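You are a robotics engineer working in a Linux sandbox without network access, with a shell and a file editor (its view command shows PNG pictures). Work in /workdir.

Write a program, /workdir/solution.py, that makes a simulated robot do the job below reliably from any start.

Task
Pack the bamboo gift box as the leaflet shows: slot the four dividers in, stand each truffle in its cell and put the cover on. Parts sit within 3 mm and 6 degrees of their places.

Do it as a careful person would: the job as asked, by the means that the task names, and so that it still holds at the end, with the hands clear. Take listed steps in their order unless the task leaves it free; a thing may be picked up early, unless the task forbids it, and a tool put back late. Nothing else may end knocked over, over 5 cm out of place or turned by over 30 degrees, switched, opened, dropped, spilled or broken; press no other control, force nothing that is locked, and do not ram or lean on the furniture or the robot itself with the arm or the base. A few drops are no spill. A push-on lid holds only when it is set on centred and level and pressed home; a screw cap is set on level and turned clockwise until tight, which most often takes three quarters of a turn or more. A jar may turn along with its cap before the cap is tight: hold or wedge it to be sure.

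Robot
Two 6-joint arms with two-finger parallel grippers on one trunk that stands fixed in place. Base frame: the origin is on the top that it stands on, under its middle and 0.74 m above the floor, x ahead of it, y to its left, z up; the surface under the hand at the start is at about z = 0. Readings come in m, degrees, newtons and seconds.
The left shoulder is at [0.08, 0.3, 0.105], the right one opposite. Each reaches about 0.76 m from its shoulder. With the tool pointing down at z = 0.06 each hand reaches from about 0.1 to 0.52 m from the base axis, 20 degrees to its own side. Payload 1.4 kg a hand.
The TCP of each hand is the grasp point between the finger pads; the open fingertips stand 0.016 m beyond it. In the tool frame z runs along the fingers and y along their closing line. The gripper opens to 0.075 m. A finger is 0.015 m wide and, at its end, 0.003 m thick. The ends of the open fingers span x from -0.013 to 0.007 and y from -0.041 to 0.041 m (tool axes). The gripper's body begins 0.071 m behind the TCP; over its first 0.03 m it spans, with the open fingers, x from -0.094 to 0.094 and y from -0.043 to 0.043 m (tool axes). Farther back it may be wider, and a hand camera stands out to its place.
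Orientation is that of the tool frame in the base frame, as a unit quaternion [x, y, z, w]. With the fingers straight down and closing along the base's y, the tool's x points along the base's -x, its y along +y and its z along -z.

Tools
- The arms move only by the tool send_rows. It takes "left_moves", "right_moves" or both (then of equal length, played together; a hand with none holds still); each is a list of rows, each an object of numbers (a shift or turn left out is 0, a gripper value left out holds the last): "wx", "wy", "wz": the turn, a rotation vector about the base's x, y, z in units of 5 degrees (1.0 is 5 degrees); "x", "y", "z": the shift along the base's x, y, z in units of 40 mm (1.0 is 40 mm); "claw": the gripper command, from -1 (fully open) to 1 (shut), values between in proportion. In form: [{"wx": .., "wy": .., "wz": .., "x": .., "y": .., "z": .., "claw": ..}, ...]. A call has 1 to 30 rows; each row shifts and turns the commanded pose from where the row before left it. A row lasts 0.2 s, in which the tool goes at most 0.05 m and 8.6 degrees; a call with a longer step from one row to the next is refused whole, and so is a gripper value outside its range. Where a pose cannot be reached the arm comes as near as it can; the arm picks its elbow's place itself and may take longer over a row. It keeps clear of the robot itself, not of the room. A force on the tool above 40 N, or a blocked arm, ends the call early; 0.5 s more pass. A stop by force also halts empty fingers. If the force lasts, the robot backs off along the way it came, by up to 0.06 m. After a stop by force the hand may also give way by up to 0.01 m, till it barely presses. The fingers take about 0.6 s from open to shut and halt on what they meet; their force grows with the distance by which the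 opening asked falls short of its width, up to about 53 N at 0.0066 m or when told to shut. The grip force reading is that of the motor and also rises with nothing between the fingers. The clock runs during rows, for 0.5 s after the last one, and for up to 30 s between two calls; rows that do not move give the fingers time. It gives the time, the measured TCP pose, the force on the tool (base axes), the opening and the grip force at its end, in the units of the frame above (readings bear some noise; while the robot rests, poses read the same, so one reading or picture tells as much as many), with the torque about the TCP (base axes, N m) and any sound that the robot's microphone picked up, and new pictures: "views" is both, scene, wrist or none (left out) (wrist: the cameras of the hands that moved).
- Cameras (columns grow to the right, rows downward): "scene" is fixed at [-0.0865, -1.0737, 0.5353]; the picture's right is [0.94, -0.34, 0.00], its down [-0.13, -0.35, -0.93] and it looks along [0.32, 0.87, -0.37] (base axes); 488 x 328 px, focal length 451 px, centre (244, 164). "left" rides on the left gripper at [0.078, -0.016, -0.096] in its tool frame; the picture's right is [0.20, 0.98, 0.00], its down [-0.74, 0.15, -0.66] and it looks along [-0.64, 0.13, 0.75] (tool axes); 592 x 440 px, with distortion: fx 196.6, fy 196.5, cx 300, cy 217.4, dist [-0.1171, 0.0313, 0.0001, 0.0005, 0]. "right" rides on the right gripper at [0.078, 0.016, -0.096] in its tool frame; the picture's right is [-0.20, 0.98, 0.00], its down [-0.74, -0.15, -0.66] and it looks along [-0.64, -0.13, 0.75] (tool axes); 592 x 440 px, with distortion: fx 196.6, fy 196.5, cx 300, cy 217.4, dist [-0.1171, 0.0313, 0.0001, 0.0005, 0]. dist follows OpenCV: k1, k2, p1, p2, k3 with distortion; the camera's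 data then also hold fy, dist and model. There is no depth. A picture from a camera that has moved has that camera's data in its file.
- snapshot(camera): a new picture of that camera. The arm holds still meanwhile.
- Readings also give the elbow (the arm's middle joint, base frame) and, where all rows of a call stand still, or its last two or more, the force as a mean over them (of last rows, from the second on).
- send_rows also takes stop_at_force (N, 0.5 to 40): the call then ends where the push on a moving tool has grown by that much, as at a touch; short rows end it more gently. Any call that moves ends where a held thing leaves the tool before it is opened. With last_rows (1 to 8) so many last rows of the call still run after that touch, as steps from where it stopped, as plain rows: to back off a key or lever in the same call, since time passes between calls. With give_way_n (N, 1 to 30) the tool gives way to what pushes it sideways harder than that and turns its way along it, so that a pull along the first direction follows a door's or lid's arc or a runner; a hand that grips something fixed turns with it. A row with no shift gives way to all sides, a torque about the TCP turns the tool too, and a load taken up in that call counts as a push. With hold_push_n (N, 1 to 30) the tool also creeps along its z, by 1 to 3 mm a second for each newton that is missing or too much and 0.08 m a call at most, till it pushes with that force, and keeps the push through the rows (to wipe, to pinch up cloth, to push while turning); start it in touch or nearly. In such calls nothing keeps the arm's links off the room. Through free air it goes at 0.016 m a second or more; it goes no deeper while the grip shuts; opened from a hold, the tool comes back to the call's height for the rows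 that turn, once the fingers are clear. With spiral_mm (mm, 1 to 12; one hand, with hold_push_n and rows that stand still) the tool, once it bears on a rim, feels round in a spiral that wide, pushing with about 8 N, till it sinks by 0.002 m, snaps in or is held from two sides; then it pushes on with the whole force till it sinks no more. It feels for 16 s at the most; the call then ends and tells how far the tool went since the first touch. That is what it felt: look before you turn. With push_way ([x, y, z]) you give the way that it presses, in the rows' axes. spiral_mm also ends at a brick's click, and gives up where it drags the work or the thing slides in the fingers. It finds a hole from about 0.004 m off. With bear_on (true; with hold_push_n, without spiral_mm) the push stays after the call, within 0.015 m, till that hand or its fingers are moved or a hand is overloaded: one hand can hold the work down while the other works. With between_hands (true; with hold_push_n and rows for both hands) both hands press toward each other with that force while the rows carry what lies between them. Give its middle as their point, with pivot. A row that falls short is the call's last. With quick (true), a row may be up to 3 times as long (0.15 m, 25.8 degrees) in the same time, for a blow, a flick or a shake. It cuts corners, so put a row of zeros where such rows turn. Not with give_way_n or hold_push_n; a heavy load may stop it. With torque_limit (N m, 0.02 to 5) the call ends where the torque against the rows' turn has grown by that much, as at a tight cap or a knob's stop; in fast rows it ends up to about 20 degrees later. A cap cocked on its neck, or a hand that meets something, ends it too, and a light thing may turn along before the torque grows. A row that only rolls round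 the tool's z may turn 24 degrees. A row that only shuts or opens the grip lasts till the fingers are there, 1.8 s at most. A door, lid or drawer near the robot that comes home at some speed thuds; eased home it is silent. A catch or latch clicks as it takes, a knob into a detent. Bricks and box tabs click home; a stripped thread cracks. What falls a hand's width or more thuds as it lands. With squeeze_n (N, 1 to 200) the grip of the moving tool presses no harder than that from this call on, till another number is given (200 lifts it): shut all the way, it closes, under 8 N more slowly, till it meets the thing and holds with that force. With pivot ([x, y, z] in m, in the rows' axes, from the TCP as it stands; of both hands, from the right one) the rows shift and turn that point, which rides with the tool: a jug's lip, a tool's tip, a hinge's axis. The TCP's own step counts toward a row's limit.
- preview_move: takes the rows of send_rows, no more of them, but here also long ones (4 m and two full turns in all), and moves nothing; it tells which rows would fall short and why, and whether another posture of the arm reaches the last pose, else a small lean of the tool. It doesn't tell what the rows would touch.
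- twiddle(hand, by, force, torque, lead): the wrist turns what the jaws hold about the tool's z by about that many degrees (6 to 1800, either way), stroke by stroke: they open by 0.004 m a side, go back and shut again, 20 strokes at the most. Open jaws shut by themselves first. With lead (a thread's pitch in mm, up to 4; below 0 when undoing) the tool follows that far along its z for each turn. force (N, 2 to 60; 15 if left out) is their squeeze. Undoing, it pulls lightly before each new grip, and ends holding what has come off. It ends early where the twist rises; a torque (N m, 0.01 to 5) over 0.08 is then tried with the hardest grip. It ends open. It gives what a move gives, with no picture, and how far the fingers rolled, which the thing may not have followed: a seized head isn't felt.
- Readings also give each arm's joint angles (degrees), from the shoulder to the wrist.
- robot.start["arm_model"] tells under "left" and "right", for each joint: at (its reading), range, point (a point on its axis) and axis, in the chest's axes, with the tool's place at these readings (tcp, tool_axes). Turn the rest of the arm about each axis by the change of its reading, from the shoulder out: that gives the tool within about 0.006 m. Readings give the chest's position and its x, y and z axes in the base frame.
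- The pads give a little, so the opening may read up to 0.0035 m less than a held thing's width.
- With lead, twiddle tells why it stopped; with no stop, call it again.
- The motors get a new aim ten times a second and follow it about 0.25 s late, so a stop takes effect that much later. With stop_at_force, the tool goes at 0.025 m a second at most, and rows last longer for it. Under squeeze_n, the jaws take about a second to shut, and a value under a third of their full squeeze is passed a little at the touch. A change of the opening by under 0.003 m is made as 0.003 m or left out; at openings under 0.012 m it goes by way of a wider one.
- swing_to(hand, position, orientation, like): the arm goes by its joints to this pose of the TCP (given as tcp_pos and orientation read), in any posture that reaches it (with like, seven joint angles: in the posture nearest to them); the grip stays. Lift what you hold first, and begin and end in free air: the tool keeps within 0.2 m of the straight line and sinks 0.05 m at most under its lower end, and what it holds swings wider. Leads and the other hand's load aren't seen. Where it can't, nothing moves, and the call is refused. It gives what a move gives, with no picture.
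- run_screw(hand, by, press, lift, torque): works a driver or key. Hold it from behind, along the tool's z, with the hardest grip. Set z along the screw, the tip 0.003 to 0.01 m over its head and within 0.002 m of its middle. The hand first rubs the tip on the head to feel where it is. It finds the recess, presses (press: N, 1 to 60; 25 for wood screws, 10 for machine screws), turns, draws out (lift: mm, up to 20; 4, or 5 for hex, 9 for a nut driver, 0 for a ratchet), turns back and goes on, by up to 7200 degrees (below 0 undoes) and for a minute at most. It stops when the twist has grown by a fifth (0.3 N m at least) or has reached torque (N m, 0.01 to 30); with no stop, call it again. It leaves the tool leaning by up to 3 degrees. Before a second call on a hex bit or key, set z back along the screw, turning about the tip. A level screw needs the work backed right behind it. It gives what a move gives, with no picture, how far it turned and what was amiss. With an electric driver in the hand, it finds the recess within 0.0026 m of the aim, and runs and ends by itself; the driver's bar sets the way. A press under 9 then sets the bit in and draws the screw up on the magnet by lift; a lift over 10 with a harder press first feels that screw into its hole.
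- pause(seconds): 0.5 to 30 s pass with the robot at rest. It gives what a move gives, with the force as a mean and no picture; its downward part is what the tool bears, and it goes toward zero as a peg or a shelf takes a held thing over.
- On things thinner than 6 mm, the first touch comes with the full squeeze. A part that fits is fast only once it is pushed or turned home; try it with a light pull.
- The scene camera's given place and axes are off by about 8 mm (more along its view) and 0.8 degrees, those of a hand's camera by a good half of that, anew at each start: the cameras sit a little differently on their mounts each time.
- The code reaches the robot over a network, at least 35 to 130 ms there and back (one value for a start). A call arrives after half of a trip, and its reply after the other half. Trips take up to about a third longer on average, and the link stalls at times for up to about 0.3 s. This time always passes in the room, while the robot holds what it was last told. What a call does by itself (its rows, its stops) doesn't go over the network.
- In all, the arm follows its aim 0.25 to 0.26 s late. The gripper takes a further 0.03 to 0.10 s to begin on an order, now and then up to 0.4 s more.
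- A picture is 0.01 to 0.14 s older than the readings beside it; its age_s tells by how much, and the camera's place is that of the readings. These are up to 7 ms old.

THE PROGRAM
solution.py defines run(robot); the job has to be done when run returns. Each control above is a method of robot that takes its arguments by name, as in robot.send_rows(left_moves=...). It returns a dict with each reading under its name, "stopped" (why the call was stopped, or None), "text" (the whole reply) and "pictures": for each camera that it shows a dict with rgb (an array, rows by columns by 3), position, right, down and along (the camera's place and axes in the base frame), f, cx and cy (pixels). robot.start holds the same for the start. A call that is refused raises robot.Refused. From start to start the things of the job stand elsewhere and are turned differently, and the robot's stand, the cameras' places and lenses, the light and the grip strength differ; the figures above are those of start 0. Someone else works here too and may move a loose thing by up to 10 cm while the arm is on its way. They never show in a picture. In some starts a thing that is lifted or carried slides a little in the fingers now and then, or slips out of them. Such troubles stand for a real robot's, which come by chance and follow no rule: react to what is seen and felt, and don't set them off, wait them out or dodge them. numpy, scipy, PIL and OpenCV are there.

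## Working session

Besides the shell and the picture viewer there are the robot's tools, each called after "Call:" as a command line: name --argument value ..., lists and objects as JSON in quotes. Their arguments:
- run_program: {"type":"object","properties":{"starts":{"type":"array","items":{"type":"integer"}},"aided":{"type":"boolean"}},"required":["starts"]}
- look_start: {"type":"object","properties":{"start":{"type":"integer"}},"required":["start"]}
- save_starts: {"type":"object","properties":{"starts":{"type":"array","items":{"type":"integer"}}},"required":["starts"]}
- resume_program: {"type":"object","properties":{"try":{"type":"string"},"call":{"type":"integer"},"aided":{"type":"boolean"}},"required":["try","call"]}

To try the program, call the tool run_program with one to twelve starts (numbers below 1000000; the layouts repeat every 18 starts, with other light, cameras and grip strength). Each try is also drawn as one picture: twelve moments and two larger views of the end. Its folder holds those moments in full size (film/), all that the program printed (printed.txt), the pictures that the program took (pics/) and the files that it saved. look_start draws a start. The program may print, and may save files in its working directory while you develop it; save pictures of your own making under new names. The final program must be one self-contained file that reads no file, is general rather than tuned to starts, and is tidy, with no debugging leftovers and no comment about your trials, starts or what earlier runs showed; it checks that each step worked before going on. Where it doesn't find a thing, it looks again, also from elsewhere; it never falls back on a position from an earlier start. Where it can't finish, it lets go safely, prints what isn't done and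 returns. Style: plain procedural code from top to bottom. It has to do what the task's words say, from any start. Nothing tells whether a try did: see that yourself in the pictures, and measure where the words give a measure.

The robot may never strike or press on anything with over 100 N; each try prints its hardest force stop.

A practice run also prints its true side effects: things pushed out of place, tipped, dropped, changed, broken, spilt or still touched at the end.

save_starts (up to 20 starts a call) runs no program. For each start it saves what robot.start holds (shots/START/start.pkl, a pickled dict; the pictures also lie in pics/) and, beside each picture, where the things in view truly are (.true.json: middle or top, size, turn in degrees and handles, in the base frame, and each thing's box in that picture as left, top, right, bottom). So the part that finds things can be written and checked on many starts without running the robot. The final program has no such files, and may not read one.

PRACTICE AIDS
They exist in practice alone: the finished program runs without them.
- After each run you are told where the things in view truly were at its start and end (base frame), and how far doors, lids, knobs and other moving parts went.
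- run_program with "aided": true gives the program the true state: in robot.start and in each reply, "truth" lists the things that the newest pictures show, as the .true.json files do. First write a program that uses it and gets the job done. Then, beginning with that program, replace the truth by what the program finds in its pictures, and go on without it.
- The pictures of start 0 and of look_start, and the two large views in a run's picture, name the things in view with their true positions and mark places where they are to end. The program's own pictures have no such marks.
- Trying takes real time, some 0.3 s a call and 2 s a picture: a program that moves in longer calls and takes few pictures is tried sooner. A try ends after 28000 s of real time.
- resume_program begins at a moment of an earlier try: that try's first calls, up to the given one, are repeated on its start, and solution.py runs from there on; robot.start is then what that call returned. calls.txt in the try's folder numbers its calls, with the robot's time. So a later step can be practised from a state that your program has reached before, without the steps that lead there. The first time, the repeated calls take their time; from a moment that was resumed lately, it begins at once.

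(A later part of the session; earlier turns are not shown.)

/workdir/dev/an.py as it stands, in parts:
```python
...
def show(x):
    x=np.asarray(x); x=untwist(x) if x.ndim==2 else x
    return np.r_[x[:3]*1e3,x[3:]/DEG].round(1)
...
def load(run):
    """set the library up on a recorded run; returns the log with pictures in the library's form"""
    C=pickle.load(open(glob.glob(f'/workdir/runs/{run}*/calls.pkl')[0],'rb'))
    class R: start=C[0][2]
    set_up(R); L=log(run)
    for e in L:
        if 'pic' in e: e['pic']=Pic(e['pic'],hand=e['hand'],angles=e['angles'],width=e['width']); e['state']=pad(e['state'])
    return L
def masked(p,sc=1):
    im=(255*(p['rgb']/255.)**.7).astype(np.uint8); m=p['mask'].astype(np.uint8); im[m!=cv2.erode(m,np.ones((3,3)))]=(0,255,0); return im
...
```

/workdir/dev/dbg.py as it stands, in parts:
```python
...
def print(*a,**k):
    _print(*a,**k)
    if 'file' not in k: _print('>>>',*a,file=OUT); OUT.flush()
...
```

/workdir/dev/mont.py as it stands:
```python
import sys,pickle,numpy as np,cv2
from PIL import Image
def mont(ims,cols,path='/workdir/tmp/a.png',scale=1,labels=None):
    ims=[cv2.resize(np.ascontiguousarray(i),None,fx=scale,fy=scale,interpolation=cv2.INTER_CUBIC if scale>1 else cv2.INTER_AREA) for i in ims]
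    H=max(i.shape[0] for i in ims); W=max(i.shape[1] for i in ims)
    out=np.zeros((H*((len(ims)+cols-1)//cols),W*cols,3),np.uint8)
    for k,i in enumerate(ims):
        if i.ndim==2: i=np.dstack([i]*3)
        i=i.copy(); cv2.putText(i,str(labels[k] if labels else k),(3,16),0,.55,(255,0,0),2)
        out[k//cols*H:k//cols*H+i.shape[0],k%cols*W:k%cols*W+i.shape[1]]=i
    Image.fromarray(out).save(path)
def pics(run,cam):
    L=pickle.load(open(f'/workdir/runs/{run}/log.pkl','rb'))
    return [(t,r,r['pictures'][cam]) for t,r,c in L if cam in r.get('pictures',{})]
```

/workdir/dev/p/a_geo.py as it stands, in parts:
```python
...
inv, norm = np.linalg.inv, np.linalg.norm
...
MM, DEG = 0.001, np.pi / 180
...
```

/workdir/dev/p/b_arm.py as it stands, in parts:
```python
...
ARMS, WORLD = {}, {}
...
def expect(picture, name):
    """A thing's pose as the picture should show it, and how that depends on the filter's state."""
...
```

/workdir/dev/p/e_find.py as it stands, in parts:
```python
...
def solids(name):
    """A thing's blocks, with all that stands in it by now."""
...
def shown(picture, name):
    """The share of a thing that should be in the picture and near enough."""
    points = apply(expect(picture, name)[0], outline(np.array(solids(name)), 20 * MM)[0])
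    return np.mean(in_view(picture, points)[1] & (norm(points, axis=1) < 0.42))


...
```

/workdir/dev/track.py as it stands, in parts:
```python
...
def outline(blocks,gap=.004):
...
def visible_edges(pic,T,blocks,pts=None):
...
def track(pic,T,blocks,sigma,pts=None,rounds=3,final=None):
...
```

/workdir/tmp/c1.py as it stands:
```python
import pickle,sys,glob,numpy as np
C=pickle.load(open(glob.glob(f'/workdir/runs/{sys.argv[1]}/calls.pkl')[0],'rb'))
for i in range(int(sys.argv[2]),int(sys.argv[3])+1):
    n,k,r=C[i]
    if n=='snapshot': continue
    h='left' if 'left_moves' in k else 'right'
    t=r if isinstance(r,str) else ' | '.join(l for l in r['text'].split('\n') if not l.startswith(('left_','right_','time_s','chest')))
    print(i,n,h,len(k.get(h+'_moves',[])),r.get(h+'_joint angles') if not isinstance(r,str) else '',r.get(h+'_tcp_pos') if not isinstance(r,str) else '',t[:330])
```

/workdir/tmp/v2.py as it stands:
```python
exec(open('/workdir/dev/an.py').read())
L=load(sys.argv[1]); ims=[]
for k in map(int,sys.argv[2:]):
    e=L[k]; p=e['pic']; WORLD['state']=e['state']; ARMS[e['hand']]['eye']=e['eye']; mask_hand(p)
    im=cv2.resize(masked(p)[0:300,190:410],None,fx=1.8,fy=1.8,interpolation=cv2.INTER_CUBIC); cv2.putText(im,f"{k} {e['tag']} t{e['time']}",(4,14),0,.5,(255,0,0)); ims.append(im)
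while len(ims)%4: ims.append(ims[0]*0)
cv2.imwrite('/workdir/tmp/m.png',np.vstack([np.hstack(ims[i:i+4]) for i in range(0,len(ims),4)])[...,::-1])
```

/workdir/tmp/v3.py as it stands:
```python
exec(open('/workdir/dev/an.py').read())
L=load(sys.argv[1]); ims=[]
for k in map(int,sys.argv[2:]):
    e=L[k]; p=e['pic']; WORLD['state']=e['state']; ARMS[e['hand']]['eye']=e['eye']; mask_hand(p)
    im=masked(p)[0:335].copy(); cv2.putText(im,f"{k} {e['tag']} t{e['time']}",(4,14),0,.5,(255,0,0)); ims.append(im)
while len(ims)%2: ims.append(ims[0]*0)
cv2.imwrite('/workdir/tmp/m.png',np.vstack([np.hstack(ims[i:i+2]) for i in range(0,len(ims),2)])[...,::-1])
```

```bash
cd /workdir; python dev/score.py 040; grep -nE '>>>' -B3 runs/040_start9/trace.txt | cut -c1-165 | head -80
```

```text
040_start10 worst [1.8 1.6 1.6] n 9 releases 11 asides 0 gripmax 3.1 hold 1.0 3.2 Fmax 15 OOR 0 None 0 lowsup 1 x5 1
040_start11 worst [2.3 2.2 2.1] n 9 releases 11 asides 0 gripmax 3.3 hold 0.9 3.5 Fmax 10 OOR 0 None 2 lowsup 3 x5 1
040_start6 worst [2.2 2.  2. ] n 9 releases 14 asides 0 gripmax 3.6 hold 1.2 3.6 Fmax 10 OOR 0 None 0 lowsup 3 x5 8
040_start7 worst [2.2 2.1 2. ] n 9 releases 9 asides 0 gripmax 3.3 hold 1.0 3.4 Fmax 18 OOR 0 None 1 lowsup 5 x5 0
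040_start8 worst [2.2 1.7 1.5] n 9 releases 11 asides 0 gripmax 2.7 hold 1.1 3.1 Fmax 11 OOR 0 None 6 lowsup 1 x5 2
040_start9 worst [6.6 4.  1.7] n 9 releases 16 asides 1 gripmax 3.4 hold 0.9 4.4 Fmax 23 OOR 0 None 2 lowsup 52 x5 12
225-   track n17 pic56 sup 0.43 innov [-3.1  4.3  4.9  0.7 -0.6  0.7]
226-   track n17 pic56 sup 0.33 innov [  6.2 -10.6   0.2   0.3  -0.5   3.8]
227-   track n17 pic56 sup 0.09 innov [-11.1  -8.3   0.1   0.   -0.   -3.3]
228:>>> Trying again, as the box is not to be seen
--
236-   track n17 pic58 sup 0.46 innov [-0.3  7.8  2.9  0.9 -0.6  1.2]
237-   track n17 pic58 sup 0.36 innov [ 3.1 -7.8  1.4  0.4 -0.3 -0.3]
238-   track n17 pic58 sup 0.09 innov [-11.  -10.7  -0.1  -0.    0.   -1.3]
239:>>> Trying again, as the box is not to be seen
--
263-   track n17 pic70 sup 0.45 innov [-2.3  8.3  1.8  0.6 -0.4  0.8]
264-   track n17 pic70 sup 0.29 innov [ 2.2 -5.2  0.6  0.1 -0.1 12.7]
265-   track n17 pic70 sup 0.47 innov [ 29.2   6.3   2.4   0.8  -0.2 -10.8]
266:>>> Starting a step afresh, as the box is not to be seen
--
414-   track n18 pic125 sup 0.78 innov [-0.8  0.  -1.8  0.2  0.1 -0.2]
415-t613.2 c419 pick_truffle left x2 to [307.  147.1  35.5] miss [-2.3  1.4  6.8 -0.6 -0.6  0.1] F[2.3, 0.8, 22.9] w31.1/0.0  
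416-   track n18 pic126 sup 0.75 innov [-1.1  1.  -2.4  0.3  0.2  0. ]
417:>>> Starting a step afresh, as the left hand doesn't get to a truffle
--
600-t832.2 c604 pick_truffle left x1 to [ 209.2 -110.1   62.5] miss [ 0.6 -0.6  0.4  0.1 -0.1  0.1] F[1.2, -0.7, 1.6] w41.4/0.0  
601-   track n1 pic166 sup 1.00 innov [-0.4 -0.5 -0.8 -0.1  0.1 -0.1]
602-   see_again pink pic166 None
603:>>> Starting a step afresh, as a pink truffle has moved
--
727-   track n20 pic197 sup 0.44 innov [-26.1  -2.8   2.3   0.7  -0.6  -3.6]
728-   track n20 pic197 sup 0.25 innov [-6.8 -5.7  2.2  0.5 -0.4 -4.9]
729-   track n20 pic197 sup 0.43 innov [22.1 -3.9  2.5  0.7 -0.6 -3.5]
730:>>> Trying again, as the box is not to be seen
--
740-   track n20 pic201 sup 0.27 innov [  8.3 -13.7   0.8   0.1  -0.2 -13.6]
741-   track n20 pic201 sup 0.37 innov [-22.4  -1.5   1.5   0.3  -0.2   0.4]
742-   track n20 pic201 sup 0.16 innov [ 1.4  1.1 -0.4 -0.  -0.   2.2]
743:>>> Trying again, as the box is not to be seen
--
753-   track n20 pic205 sup 0.26 innov [  9.  -11.2   0.6   0.1  -0.1 -13.2]
754-   track n20 pic205 sup 0.41 innov [-19.4  -5.7   1.    0.3  -0.2   4.4]
755-   track n20 pic205 sup 0.46 innov [-9.8 -7.2  0.3  0.3 -0.3  0.4]
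756:>>> Starting a step afresh, as the box is not to be seen
--
905-t1308.2 c946 swing left x1 to [199.5  42.4 100. ] miss [-1.1  0.1  0.8  0.5 -0.1  0.2] F[-3.6, 3.4, 0.0] w40.7/0.0  
906-   track n21 pic249 sup 0.81 innov [-1.1  1.8 -0.2  0.1  0.2  0. ]
907-   inspect white pic249 [193.   58.4  13. ] d[ 3.  -1.6 -1. ] tilt 82 s1.04
908:>>> Starting a step afresh, as a white truffle isn't where it was
--
1114-   see_again dark pic315 [ 68.2 -41.5  14. ] d[-9.2  5.9 -1.8] tilt 0 s1.44
1115-t1602.6 c1180 pick_truffle right x2 to [ 93.9 -56.3  52.4] miss [-0.1 -0.   0.8  0.2  0.  -0.2] F[0.6, 1.5, 1.3] w41.2/0.1  
1116-   see_again dark pic316 [ 78.6 -48.3  16.5] d[10.4 -6.8  2.5] tilt 0 s1.47
1117:>>> Starting a step afresh, as the right hand doesn't get to a truffle
--
1170-   track n24 pic337 sup 0.40 innov [ 3.9  1.8 -1.5  0.2 -0.   0.4]
1171-   track n24 pic337 sup 0.45 innov [ 0.3 -2.   0.3  0.3 -0.1  6.2]
1172-   track n24 pic337 sup 0.23 innov [-11.8  -5.3   0.    0.   -0.    3.5]
1173:>>> Trying again, as the box is not to be seen
--
1263-   see_again dark pic362 [ 68.3 -44.2  14. ] d[-7.5  4.1 -0.4] tilt 0 s1.54
1264-t1864.4 c1354 pick_truffle right x2 to [ 94.1 -59.1  52.4] miss [-0.3 -0.1 -0.7  0.2  0.2 -0.1] F[-1.7, -3.2, -0.9] w40.7/0.0  
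1265-   see_again dark pic363 [ 75.  -48.8  14.6] d[ 6.7 -4.6  0.6] tilt 0 s1.45
1266:>>> Starting a step afresh, as the right hand doesn't get to a truffle
--
1304-   see_again dark pic382 [ 68.5 -44.   14. ] d[-8.1  4.9 -0.6] tilt 0 s1.48
1305-t1954.6 c1405 pick_truffle right x1 to [ 94.2 -58.9  52.4] miss [ 0.1  0.5 -0.7  0.1  0.4  0.4] F[1.7, 1.3, 1.2] w40.7/0.1  
1306-   see_again dark pic383 [ 74.9 -48.5  14.4] d[ 6.4 -4.5  0.4] tilt 0 s1.48
1307:>>> Starting a step afresh, as the right hand doesn't get to a truffle
--
1357-   track n25 pic406 sup 0.16 innov [ 11.2 -55.8   0.7   0.1   0.1  -2.2]
1358-   track n25 pic406 sup 0.31 innov [-4.4 19.8  0.1 -0.   0.  -0.7]
1359-   track n25 pic406 sup 0.16 innov [ -9.4 -11.9   0.6   0.1  -0.   -2.8]
1360:>>> Trying again, as the box is not to be seen
--
1363-   track n25 pic407 sup 0.78 innov [-2.6  2.1  2.7  0.6 -0.1  0.3]
1364-t2070.7 c1474 swing right x1 to [388.  164.3  90. ] miss [ 3.6  3.9  2.9 -1.1  0.7  0.5] F[-1.8, -1.2, 0.4] w25.1/1.5  
1365-   track n25 pic408 sup 0.73 innov [ 0.8 -1.6  0.6  0.3  0.1  0. ]
1366:>>> Giving up, as row 1 steps farther than a row can; nothing moved
1367:>>> The hands aren't drawn back, as row 1 steps farther than a row can; nothing moved
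1368:>>> Not done: 0 of the dividers, 1 of the truffles and the cover.
1369:>>> done 4 8 off calls 1481 pics 409 cpu 434
```

```bash
cd /workdir; sed -n 1,45p runs/040_start9/trace.txt | grep -v swing | cut -c1-150; echo; sed -n 205,236p runs/040_start9/trace.txt | cut -c1-160; python tmp/v3.py 040_start9 56 58 70 197 201 406
```

```text
   track n13 pic5 sup 0.76 innov [  8.3 -10.2 -11.9   0.7   3.9  -1.1]
   track n13 pic5 sup 0.76 innov [-0.  0. -0.  0.  0. -0.]
   track n13 pic4 sup 0.93 innov [ 7.4 -0.1  0.8  0.1 -0.3 -0. ]
   track n13 pic3 sup 0.76 innov [ 1.2  0.2  1.3 -0.  -0.3  0.1]
   track n13 pic2 sup 0.85 innov [ 3.5  1.9  1.3  0.1 -0.3  0.5]
   track n7 pic5 sup 0.87 innov [ 0.6  2.4  1.4 -0.   0.2  0.8]
   track n7 pic4 sup 0.92 innov [-0.4  0.2  0.2  0.1  0.1  0.1]
   track n4 pic0 sup 0.93 innov [ 0.6  0.2  0.5  0.3  0.2 -0.7]
   track n13 pic9 sup 0.72 innov [-7.9 19.1 -8.  -2.6 -0.1 -1. ]
   track n13 pic9 sup 0.72 innov [-0.  -0.1  0.1 -0.1 -0.  -0. ]
   track n1 pic2 sup 1.00 innov [ 1.5 -2.1  0.1 -0.   0.   1. ]
   track n1 pic11 sup 0.91 innov [-3.3 -3.9  1.4  0.2 -0.1  0. ]
   track n1 pic8 sup 0.68 innov [  2.5 -11.7   1.2   0.   -0.2  -0.2]
   track n1 pic12 sup 1.00 innov [ 0.5  5.2  7.1  1.9 -1.   1.5]
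   track n1 pic9 sup 0.44 innov [ 0.  -5.7  0.2 -0.3  0.1 -0.2]
   track n1 pic10 sup 0.71 innov [  3.6 -11.7  -1.2   0.    0.6  -0.4]
   track n7 pic14 sup 0.86 innov [-0.4 -0.9  0.4 -0.1  0.1  0. ]
t94.6 c37 grip left 19 -> 19.3 force 0.0
t96.0 c38 close_in left x1 to [177.9 326.4  56. ] miss [-1.1 -0.2 -0.   0.3  0.1 -0. ] F[0.4, 0.2, 1.6] w19.3/0.0  
   track n7 pic15 sup 0.88 innov [-1.7  0.9 -0.3  0.1 -0.1  0.5]
t98.2 c40 close_in left x1 to [177.7 326.2  34. ] miss [ 0.3 -0.4  0.3  0.3 -0.1  0.2] F[0.0, -0.2, 1.4] w19.3/0.0  
   track n7 pic16 sup 0.85 innov [-1.5  0.3 -0.3  0.  -0.1  0.6]
t99.6 c42 grip left 0 -> 2.3 force 53.6
t101.0 c43 lift_strip left x1 to [178.4 324.9  48.8] miss [-1.3  1.   0.5 -0.2 -0.   0.2] F[-1.1, -0.6, -1.8] w2.3/52.5  

t303.5 c207 swing right x1 to [ 377.1 -294.5  100. ] miss [ 3.1 -3.5 -2.   0.1  0.2 -0. ] F[-5.8, -0.2, -1.3] w75.0/0.1  
   track n1 pic52 sup 0.80 innov [-1.7  0.9  0.1  0.3 -0.1  0.2]
   inspect dark pic52 [ 358.4 -293.7   14. ] d[1.3 1.1 0. ] tilt 0 s2.09
t306.5 c211 swing right x1 to [ 345.3 -293.7   96.5] miss [-1.7  0.3 -0.1 -0.  -0.7 -0.1] F[4.5, -0.8, 1.3] w75.0/0.0  
t307.5 c212 grip right 41 -> 40.9 force 0.0
t308.7 c213 pick_truffle right x1 to [ 350.2 -293.7   73.8] miss [-0.5 -0.1  1.5  0.1  0.1  0.1] F[0.5, -0.7, 2.1] w40.9/0.0  
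   track n1 pic53 sup 0.70 innov [-0.5 -0.6 -0.2  0.  -0.1  0.3]
   see_again dark pic53 [ 359.4 -292.3   14. ] d[ 1.   1.4 -0. ] tilt 0 s2.00
t310.4 c215 pick_truffle right x1 to [ 351.2 -292.3   61.8] miss [-0.1  0.5 -0.   0.1 -0.  -0. ] F[-0.5, -0.7, 2.0] w40.9/0.0  
   track n1 pic54 sup 0.66 innov [ 0.1 -0.2  0.3  0.1 -0.2  0.2]
   see_again dark pic54 [ 359.  -292.5   14. ] d[-0.4 -0.2  0. ] tilt 0 s1.97
t312.6 c217 pick_truffle right x1 to [ 355.7 -292.5   27.2] miss [-0.  -0.1  0.  -0.1  0.1  0. ] F[-1.4, 0.0, 2.3] w40.9/0.1  
   track n1 pic55 sup 0.55 innov [ 1.  -1.   0.2  0.1 -0.1 -0.1]
   see_again dark pic55 [ 358.6 -293.1   14. ] d[-0.4 -0.5 -0. ] tilt 0 s1.91
t314.0 c219 grip right 29 -> 29.0 force 0.1
t314.8 c220 grip right 26 -> 25.3 force 2.2
t316.4 c221 pick_truffle right x1 to [ 350.1 -291.5   60.7] miss [-1.8  1.1 -2.4  0.1 -0.5 -0.2] F[-0.6, 0.4, -3.5] w25.3/2.3  
t317.7 c222 rise right x1 to [ 348.7 -292.6   90. ] miss [-0.5  0.8  0.2  0.   0.1 -0.1] F[-0.3, 1.2, -2.3] w25.3/2.3  
t321.7 c223 swing right x1 to [307.3  68.8  90. ] miss [ 0.8 -2.5  2.3 -0.1  0.4  0.3] F[-5.0, -8.0, -2.6] w25.3/2.0  
   track n17 pic56 sup 0.39 innov [ 1.6  0.6  3.1  0.7 -0.4 -0.7]
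   track n17 pic56 sup 0.43 innov [-3.1  4.3  4.9  0.7 -0.6  0.7]
   track n17 pic56 sup 0.33 innov [  6.2 -10.6   0.2   0.3  -0.5   3.8]
   track n17 pic56 sup 0.09 innov [-11.1  -8.3   0.1   0.   -0.   -3.3]
>>> Trying again, as the box is not to be seen
t326.9 c225 swing right x1 to [298.3  46.1 125. ] miss [-1.2 -1.5 -1.2  0.2 -0.5  0.3] F[5.3, 7.1, 2.8] w25.3/1.7  
   track n17 pic57 sup 0.43 innov [-0.7 -0.2  2.4  0.4  0.1  0.4]
   track n17 pic57 sup 0.44 innov [-3.8  7.3  2.8  0.4 -0.   0.5]
   track n17 pic57 sup 0.26 innov [ 3.7 28.  -0.4 -0.1 -0.  -0.1]
   track n17 pic57 sup 0.53 innov [-1.8 23.4  4.1  0.1 -0.4  0.5]
t331.7 c227 swing right x1 to [308.7  54.1  90. ] miss [-0.5 -0.3  1.3 -0.  -0.5 -0.2] F[2.9, 4.3, 1.9] w25.3/2.4  
   track n17 pic58 sup 0.50 innov [-1.2  3.3  3.6  0.8 -0.5  0.3]
   track n17 pic58 sup 0.46 innov [-0.3  7.8  2.9  0.9 -0.6  1.2]
```

View /workdir/tmp/m.png

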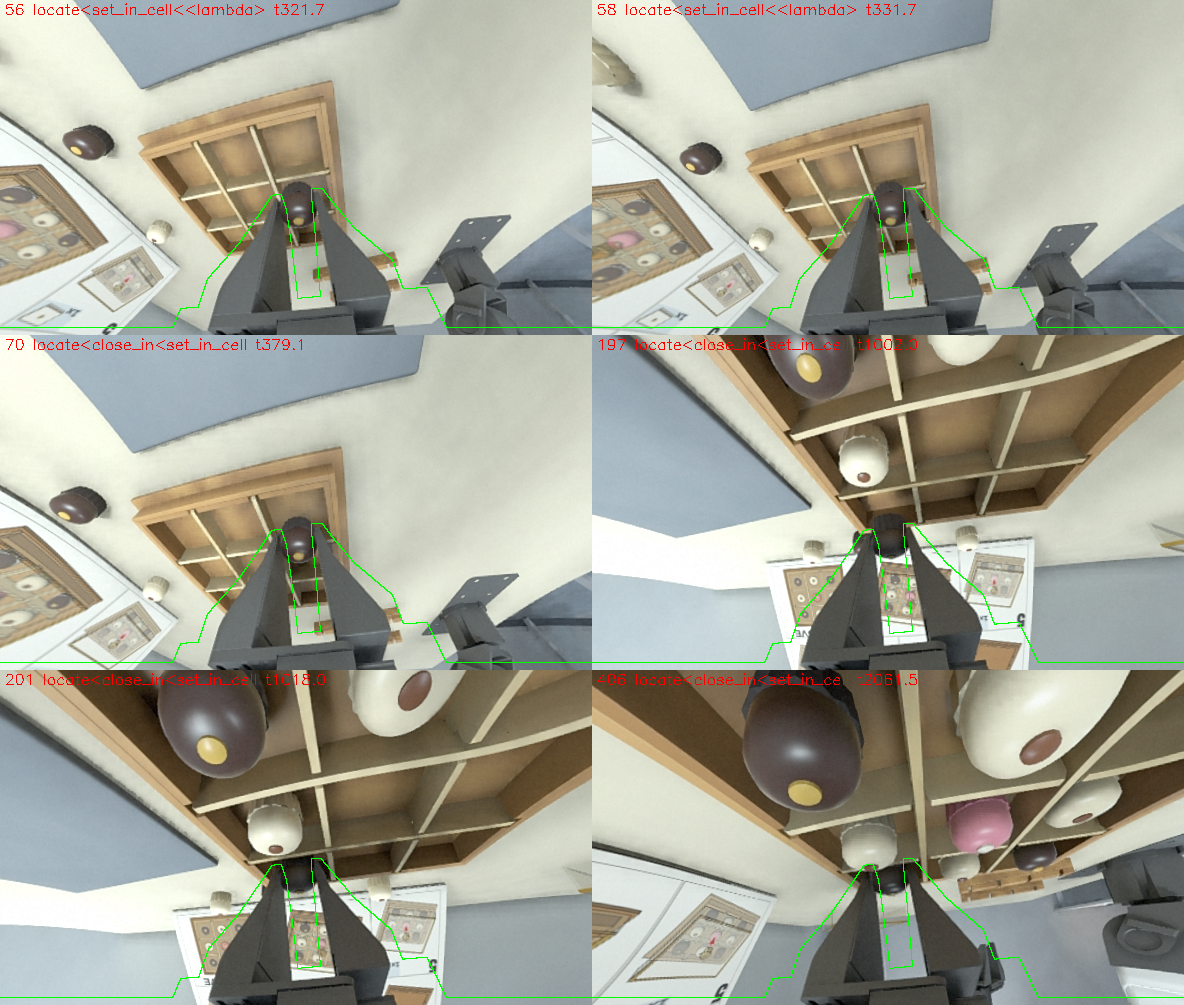

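```bash
cd /workdir; cat >> dev/an.py <<'EOF'
def draw(im,p,pose,name,c):
    b=np.array(solids(name)); px=visible_edges(p,pose,b,outline(b))[1]
    for q in px: cv2.circle(im,tuple(q.round().astype(int).tolist()),0,c,-1)
def restore0(e):
    WORLD.update(e['world']); WORLD['state']=e['state']; ARMS[e['hand']]['eye']=e['eye']; WORLD['found']={'box','slate','stand','cover'}; return e['pic']
EOF
cat > tmp/t4.py <<'EOF'
exec(open('/workdir/dev/an.py').read())
L=load(sys.argv[1]); ims=[]
for k in map(int,sys.argv[2:]):
    e=L[k]; p=restore0(e)
    if k<14: restore0(L[14]); ARMS[e['hand']]['eye']=[x for x in L if x['hand']==e['hand']][-1]['eye']
    im=masked(p)[:335].copy()
    for name in ('box','slate'):
        g,s=expect(p,name); S=s@WORLD['spread']@s.T; draw(im,p,g,name,(255,0,0))
        if shown(p,name)<.2: continue
        r=track(p,g,solids(name),2*S+np.diag([6*MM]*3+[2*DEG]*3)**2); draw(im,p,r[0],name,(0,0,255)); print(k,name,'sig',show(np.sqrt(np.diag(S))),'%.2f'%r[1],show(inv(g)@r[0]))
    ims.append(im)
while len(ims)%2: ims.append(ims[0]*0)
cv2.imwrite('/workdir/tmp/m.png',np.vstack([np.hstack(ims[i:i+2]) for i in range(0,len(ims),2)])[...,::-1])
EOF
python tmp/t4.py 040_start9 8 9 10 12 56 197
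```

```text
8 box sig [1.8 1.6 1.8 0.3 0.3 0.3] 0.84 [-7.7 -9.  13.3  3.  -0.3  1.9]
8 slate sig [1.4 1.4 1.2 0.3 0.3 0.3] 1.00 [-1.4 -2.2  1.1  2.3 -0.6  1. ]
9 box sig [1.2 1.3 1.1 0.3 0.3 0.3] 0.71 [-0.2  2.4  1.5 -0.  -0.3  0.1]
9 slate sig [1.3 1.2 1.3 0.3 0.3 0.3] 1.00 [ 0.7 -2.4 -3.9  3.2  1.6  1.1]
10 slate sig [1.1 0.5 1.2 0.3 0.3 0.2] 1.00 [ 1.4 -1.2 -2.6  2.6  1.   1. ]
12 slate sig [1.5 1.5 1.5 0.3 0.3 0.2] 1.00 [ 1.   3.  -0.6  0.3 -0.8  1.1]
56 box sig [3.2 3.3 1.4 0.4 0.4 0.5] 0.87 [ -3.5 -13.5  10.2   3.6   1.5   1.5]
56 slate sig [3.1 3.2 1.6 0.4 0.4 0.4] 0.93 [-0.2 -7.3 -0.5  0.3 -0.   0.8]
197 box sig [1.2 1.3 0.9 0.3 0.3 0.4] 0.84 [ 0.6 -1.8  1.3  2.8 -1.3  1.9]
197 slate sig [1.8 1.3 1.3 0.3 0.3 0.4] 0.87 [  6.3  -3.2 -10.5   2.9  -0.6   1.3]
```

View /workdir/tmp/m.png

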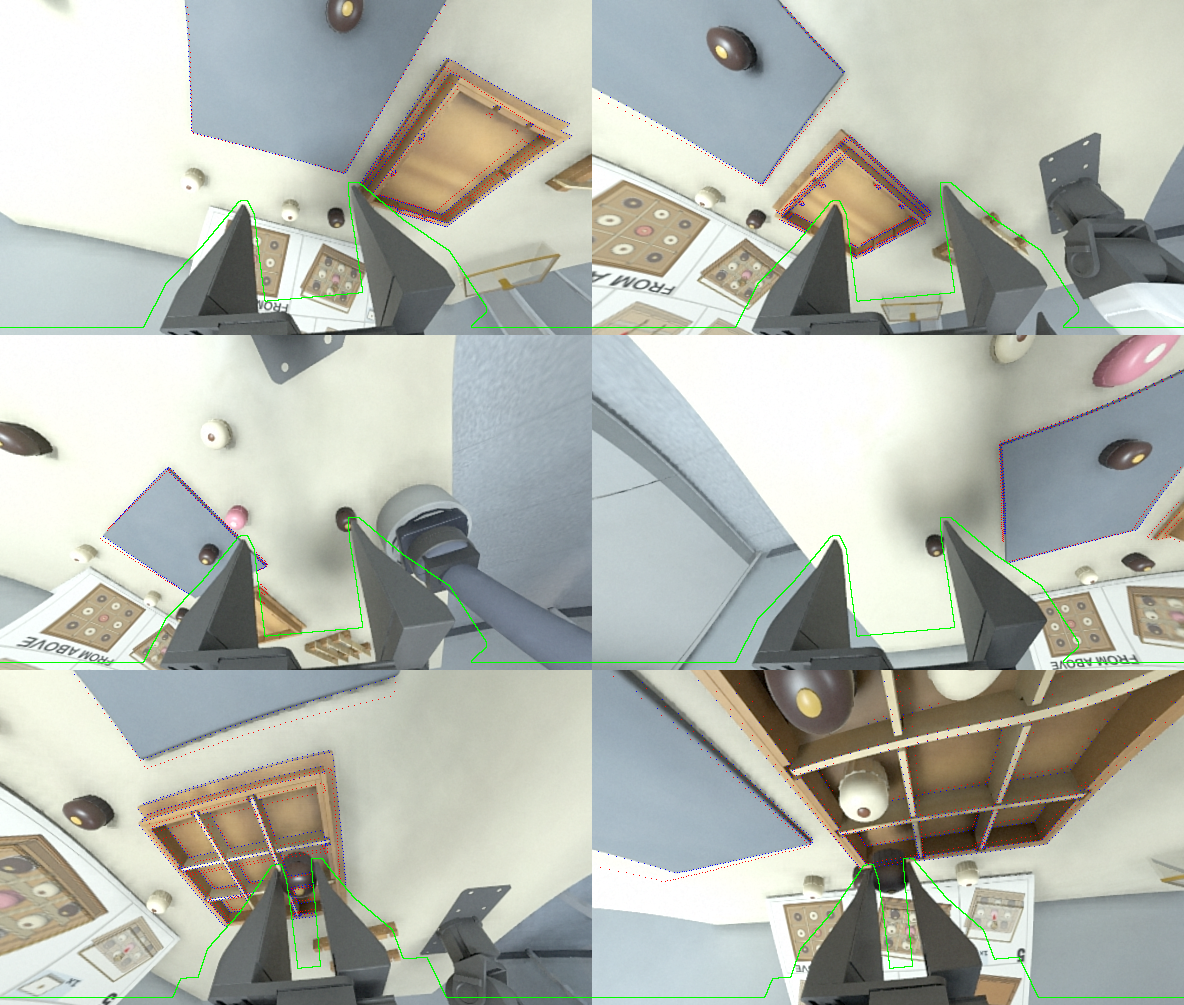

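```bash
cd /workdir; sed -n 385,417p runs/040_start9/trace.txt | grep -v 'track n'| cut -c1-165; echo; sed -n 1104,1117p runs/040_start9/trace.txt | cut -c1-165;  sed -n 1350,1366p runs/040_start9/trace.txt | cut -c1-165; python tmp/c1.py 040_start9 1473 1480; grep -n 'force' runs/040_start9/trace.txt | grep -v ' grip ' | cut -c1-220;  python tmp/v2.py 040_start9 119 120 122 124 126 313 315 316
```

```text
t572.6 c390 close_in right x1 to [302.6 103.9  37.6] miss [-0.8 -0.4 -1.6  0.1 -0.1  0.1] F[2.3, 2.7, 1.1] w24.6/4.0  
t575.3 c393 close_in right x2 to [302.6 103.9  37.6] miss [ 0.5  0.4 -0.7 -0.   0.1  0. ] F[-1.0, -1.0, -0.8] w24.6/3.3  
t577.5 c395 set_in_cell right x1 to [302.4 103.8  31.6] miss [ 1.5  0.9  1.7 -0.  -0.2  0. ] F[-0.7, 0.0, 2.5] w24.6/4.4  
t578.7 c396 set_in_cell right x1 to [302.4 103.8  30.6] miss [ 0.6  0.8  0.9 -0.  -0.   0. ] F[3.0, 5.5, 3.6] w24.6/4.4  
   release right (-1, 0) tool-goal [ 1.   0.8 -0.2] allowed 1.4 xaxis [-0.  -1.  -0.3] true [ 0.5  8.3 -0. ] tilt 0
t581.2 c398 grip right 31 -> 30.6 force 0.1
t582.8 c399 check_cell right x1 to [302.8 104.1  59.4] miss [ 1.   0.5  0.6 -0.2  0.1  0. ] F[-3.9, -7.9, -1.4] w30.6/0.1  
   see_in_cell white pic120 [302.2 115.   22. ] d[ 0.8  8.7 -0. ] tilt 0 s1.97
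   in_cell (-1, 0) pic120 off 8.7 [ 1.5  8.6 -0. ] true [0.5 8.3 0. ] tilt 0
t584.9 c401 rise right x1 to [303.5 104.1  90. ] miss [ 0.7  0.5  0.  -0.3  0.4  0.1] F[-4.2, -7.1, -2.6] w30.6/0.0  
t591.3 c402 swing right x1 to [ 220.8 -491.3  120. ] miss [-0.6 -2.   0.4  0.1 -0.2 -0. ] F[2.7, -3.2, 1.5] w30.6/0.1  
t595.2 c403 swing left x1 to [318.1 102.9 100. ] miss [-2.1  0.2  4.1 -0.1 -0.1 -0.8] F[-4.1, 2.8, -0.3] w15.2/0.0  
   inspect white pic121 [305.7 130.3  22. ] d[ 3.5 15.3  0. ] tilt 0 s2.02
t600.0 c407 swing left x1 to [304.2 130.3  91.5] miss [ 1.4 -2.2 -1.   0.2 -0.3  0.5] F[4.2, -1.8, 0.9] w15.2/0.1  
t601.3 c408 grip left 31 -> 31.3 force 0.1
t602.3 c409 pick_truffle left x1 to [304.2 130.3  75.5] miss [ 2.1 -0.3  2.1 -0.1  0.1  0.1] F[-0.5, -0.3, 0.7] w31.3/0.1  
t605.3 c411 pick_truffle left x1 to [307.  146.7  63.5] miss [ 0.3  0.5 -1.1  0.3 -0.   0.3] F[3.4, -2.5, 0.1] w31.3/0.1  
t607.7 c413 pick_truffle left x1 to [307.3 147.2  35.5] miss [-1.4  1.6 12.1 -1.   0.   0.1] F[-3.5, 1.8, 2.6] w31.3/0.1 stopped in row 5 (left hand): the force on t
t610.4 c416 pick_truffle left x2 to [307.1 147.1  35.5] miss [-1.4  1.   7.5 -0.7 -0.5  0.1] F[2.5, 2.3, 21.3] w31.1/0.0  
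t613.2 c419 pick_truffle left x2 to [307.  147.1  35.5] miss [-2.3  1.4  6.8 -0.6 -0.6  0.1] F[2.3, 0.8, 22.9] w31.1/0.0  
>>> Starting a step afresh, as the left hand doesn't get to a truffle

   track n24 pic312 sup 0.80 innov [ 1.7 -1.1  0.9  0.2 -0.  -0.4]
   track n1 pic312 sup 0.67 innov [-1.2 -3.2 -0.4  0.   0.1 -0.3]
   inspect dark pic312 [ 77.5 -50.5  14. ] d[ 1.7 -4.9  0. ] tilt 0 s2.09
t1590.0 c1166 swing right x1 to [121.  -75.6  90. ] miss [-3.6 -1.9 -1.7  0.8 -0.7 -0.6] F[0.7, 2.3, 0.6] w31.1/0.1  
t1591.0 c1167 grip right 41 -> 41.2 force 0.0
t1592.2 c1168 pick_truffle right x1 to [103.2 -65.3  64.4] miss [-1.4 -1.4 -0.6  0.7 -0.2  0. ] F[-0.1, -0.7, 1.7] w41.2/0.0  
   see_again dark pic313 [ 71.3 -43.3  14. ] d[-6.2  7.2  0. ] tilt 0 s1.82
t1597.9 c1174 pick_truffle right x5 to [ 97.  -58.2  52.4] miss [ 0.4  0.4 -0.4 -0.2 -0.1  0.1] F[2.5, 2.7, 0.1] w41.2/0.1  
   see_again dark pic314 [ 77.3 -47.4  15.8] d[ 6.1 -4.1  1.8] tilt 0 s1.44
t1600.2 c1177 pick_truffle right x2 to [103.1 -62.3  54.2] miss [-0.   0.1  0.7  0.1 -0.2  0.1] F[0.1, 0.2, 0.5] w41.2/0.1  
   see_again dark pic315 [ 68.2 -41.5  14. ] d[-9.2  5.9 -1.8] tilt 0 s1.44
t1602.6 c1180 pick_truffle right x2 to [ 93.9 -56.3  52.4] miss [-0.1 -0.   0.8  0.2  0.  -0.2] F[0.6, 1.5, 1.3] w41.2/0.1  
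   see_again dark pic316 [ 78.6 -48.3  16.5] d[10.4 -6.8  2.5] tilt 0 s1.47
>>> Starting a step afresh, as the right hand doesn't get to a truffle
   track n25 pic403 sup 0.81 innov [-1.6  0.2  1.3  0.4  0.4  0.1]
t2057.3 c1465 close_in right x5 to [387.6 165.6  60.3] miss [ 3.9  1.8  3.7 -0.4  0.4  0.1] F[-1.1, -1.2, 0.4] w25.1/1.9  
   track n25 pic404 sup 0.62 innov [ 2.  -1.   1.2  0.4  0.2 -0.1]
t2059.0 c1467 close_in right x1 to [389.1 164.6  60.3] miss [ 1.2  0.3 -0.5  0.1 -0.   0. ] F[7.1, 8.4, 0.8] w25.1/1.4  
   track n25 pic405 sup 0.62 innov [1.3 0.1 1.9 0.6 0.1 0. ]
t2061.5 c1469 close_in right x1 to [390.1 163.9  34.3] miss [ 0.   0.7  0.1 -0.2  0.1 -0.1] F[0.6, 0.0, -1.9] w25.1/1.8  
   track n25 pic406 sup 0.44 innov [ 1.5  1.9 -0.   0.2 -0.  -0.4]
   track n25 pic406 sup 0.16 innov [ 11.2 -55.8   0.7   0.1   0.1  -2.2]
   track n25 pic406 sup 0.31 innov [-4.4 19.8  0.1 -0.   0.  -0.7]
   track n25 pic406 sup 0.16 innov [ -9.4 -11.9   0.6   0.1  -0.   -2.8]
>>> Trying again, as the box is not to be seen
t2064.7 c1471 rise right x1 to [391.1 163.9  90. ] miss [ 0.9  1.8  0.1 -0.5  0.3  0.1] F[0.0, 0.7, -2.7] w25.1/1.7  
t2067.4 c1472 swing right x1 to [295.8  47.8 125. ] miss [ 1.2  0.2 -0.1  0.2  0.7  0.4] F[5.5, 5.8, 2.7] w25.1/1.2  
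   track n25 pic407 sup 0.78 innov [-2.6  2.1  2.7  0.6 -0.1  0.3]
t2070.7 c1474 swing right x1 to [388.  164.3  90. ] miss [ 3.6  3.9  2.9 -1.1  0.7  0.5] F[-1.8, -1.2, 0.4] w25.1/1.5  
   track n25 pic408 sup 0.73 innov [ 0.8 -1.6  0.6  0.3  0.1  0. ]
>>> Giving up, as row 1 steps farther than a row can; nothing moved
1474 send_rows right 10 [50.6, 63.5, 0.0, 16.9, 70.4, 65.7, -38.6] [0.3904, 0.1705, 0.0991] right joints allow a turn about the tool's z of: [0.0, -80.0] | stops so far: 1, the hardest at 40 N
1476 send_rows right 5 [50.6, 63.6, 0.0, 16.8, 70.4, 65.6, -38.8] [0.3905, 0.1707, 0.0993] right hand out of reach, approached as far as the arm can: row 1 (row 1: the arm can't take that pose from this posture; short by 0.006 m and 1.0 degrees) | right joints allow a turn about the tool's z of: [0.0, -80.0] | stops so far: 1, the hardest at 40 N
1477 send_rows right 4 [50.5, 56.0, 0.0, 40.4, 56.8, 65.4, -38.7] [0.3853, 0.1643, 0.0582] right joints allow a turn about the tool's z of: [160.0, -80.0] | stops so far: 1, the hardest at 40 N
1478 send_rows right 2 [50.3, 54.5, 0.0, 42.3, 55.2, 65.4, -38.7] [0.3871, 0.1641, 0.0638] right joints allow a turn about the tool's z of: [160.0, -80.0] | stops so far: 1, the hardest at 40 N
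1479 send_rows right 3   row 1 steps farther than a row can; nothing moved
1480 send_rows right 4   row 1 steps farther than a row can; nothing moved
411:t607.7 c413 pick_truffle left x1 to [307.3 147.2  35.5] miss [-1.4  1.6 12.1 -1.   0.   0.1] F[-3.5, 1.8, 2.6] w31.3/0.1 stopped in row 5 (left hand): the force on the tool passed its limit at 40 N (the readings are 
```

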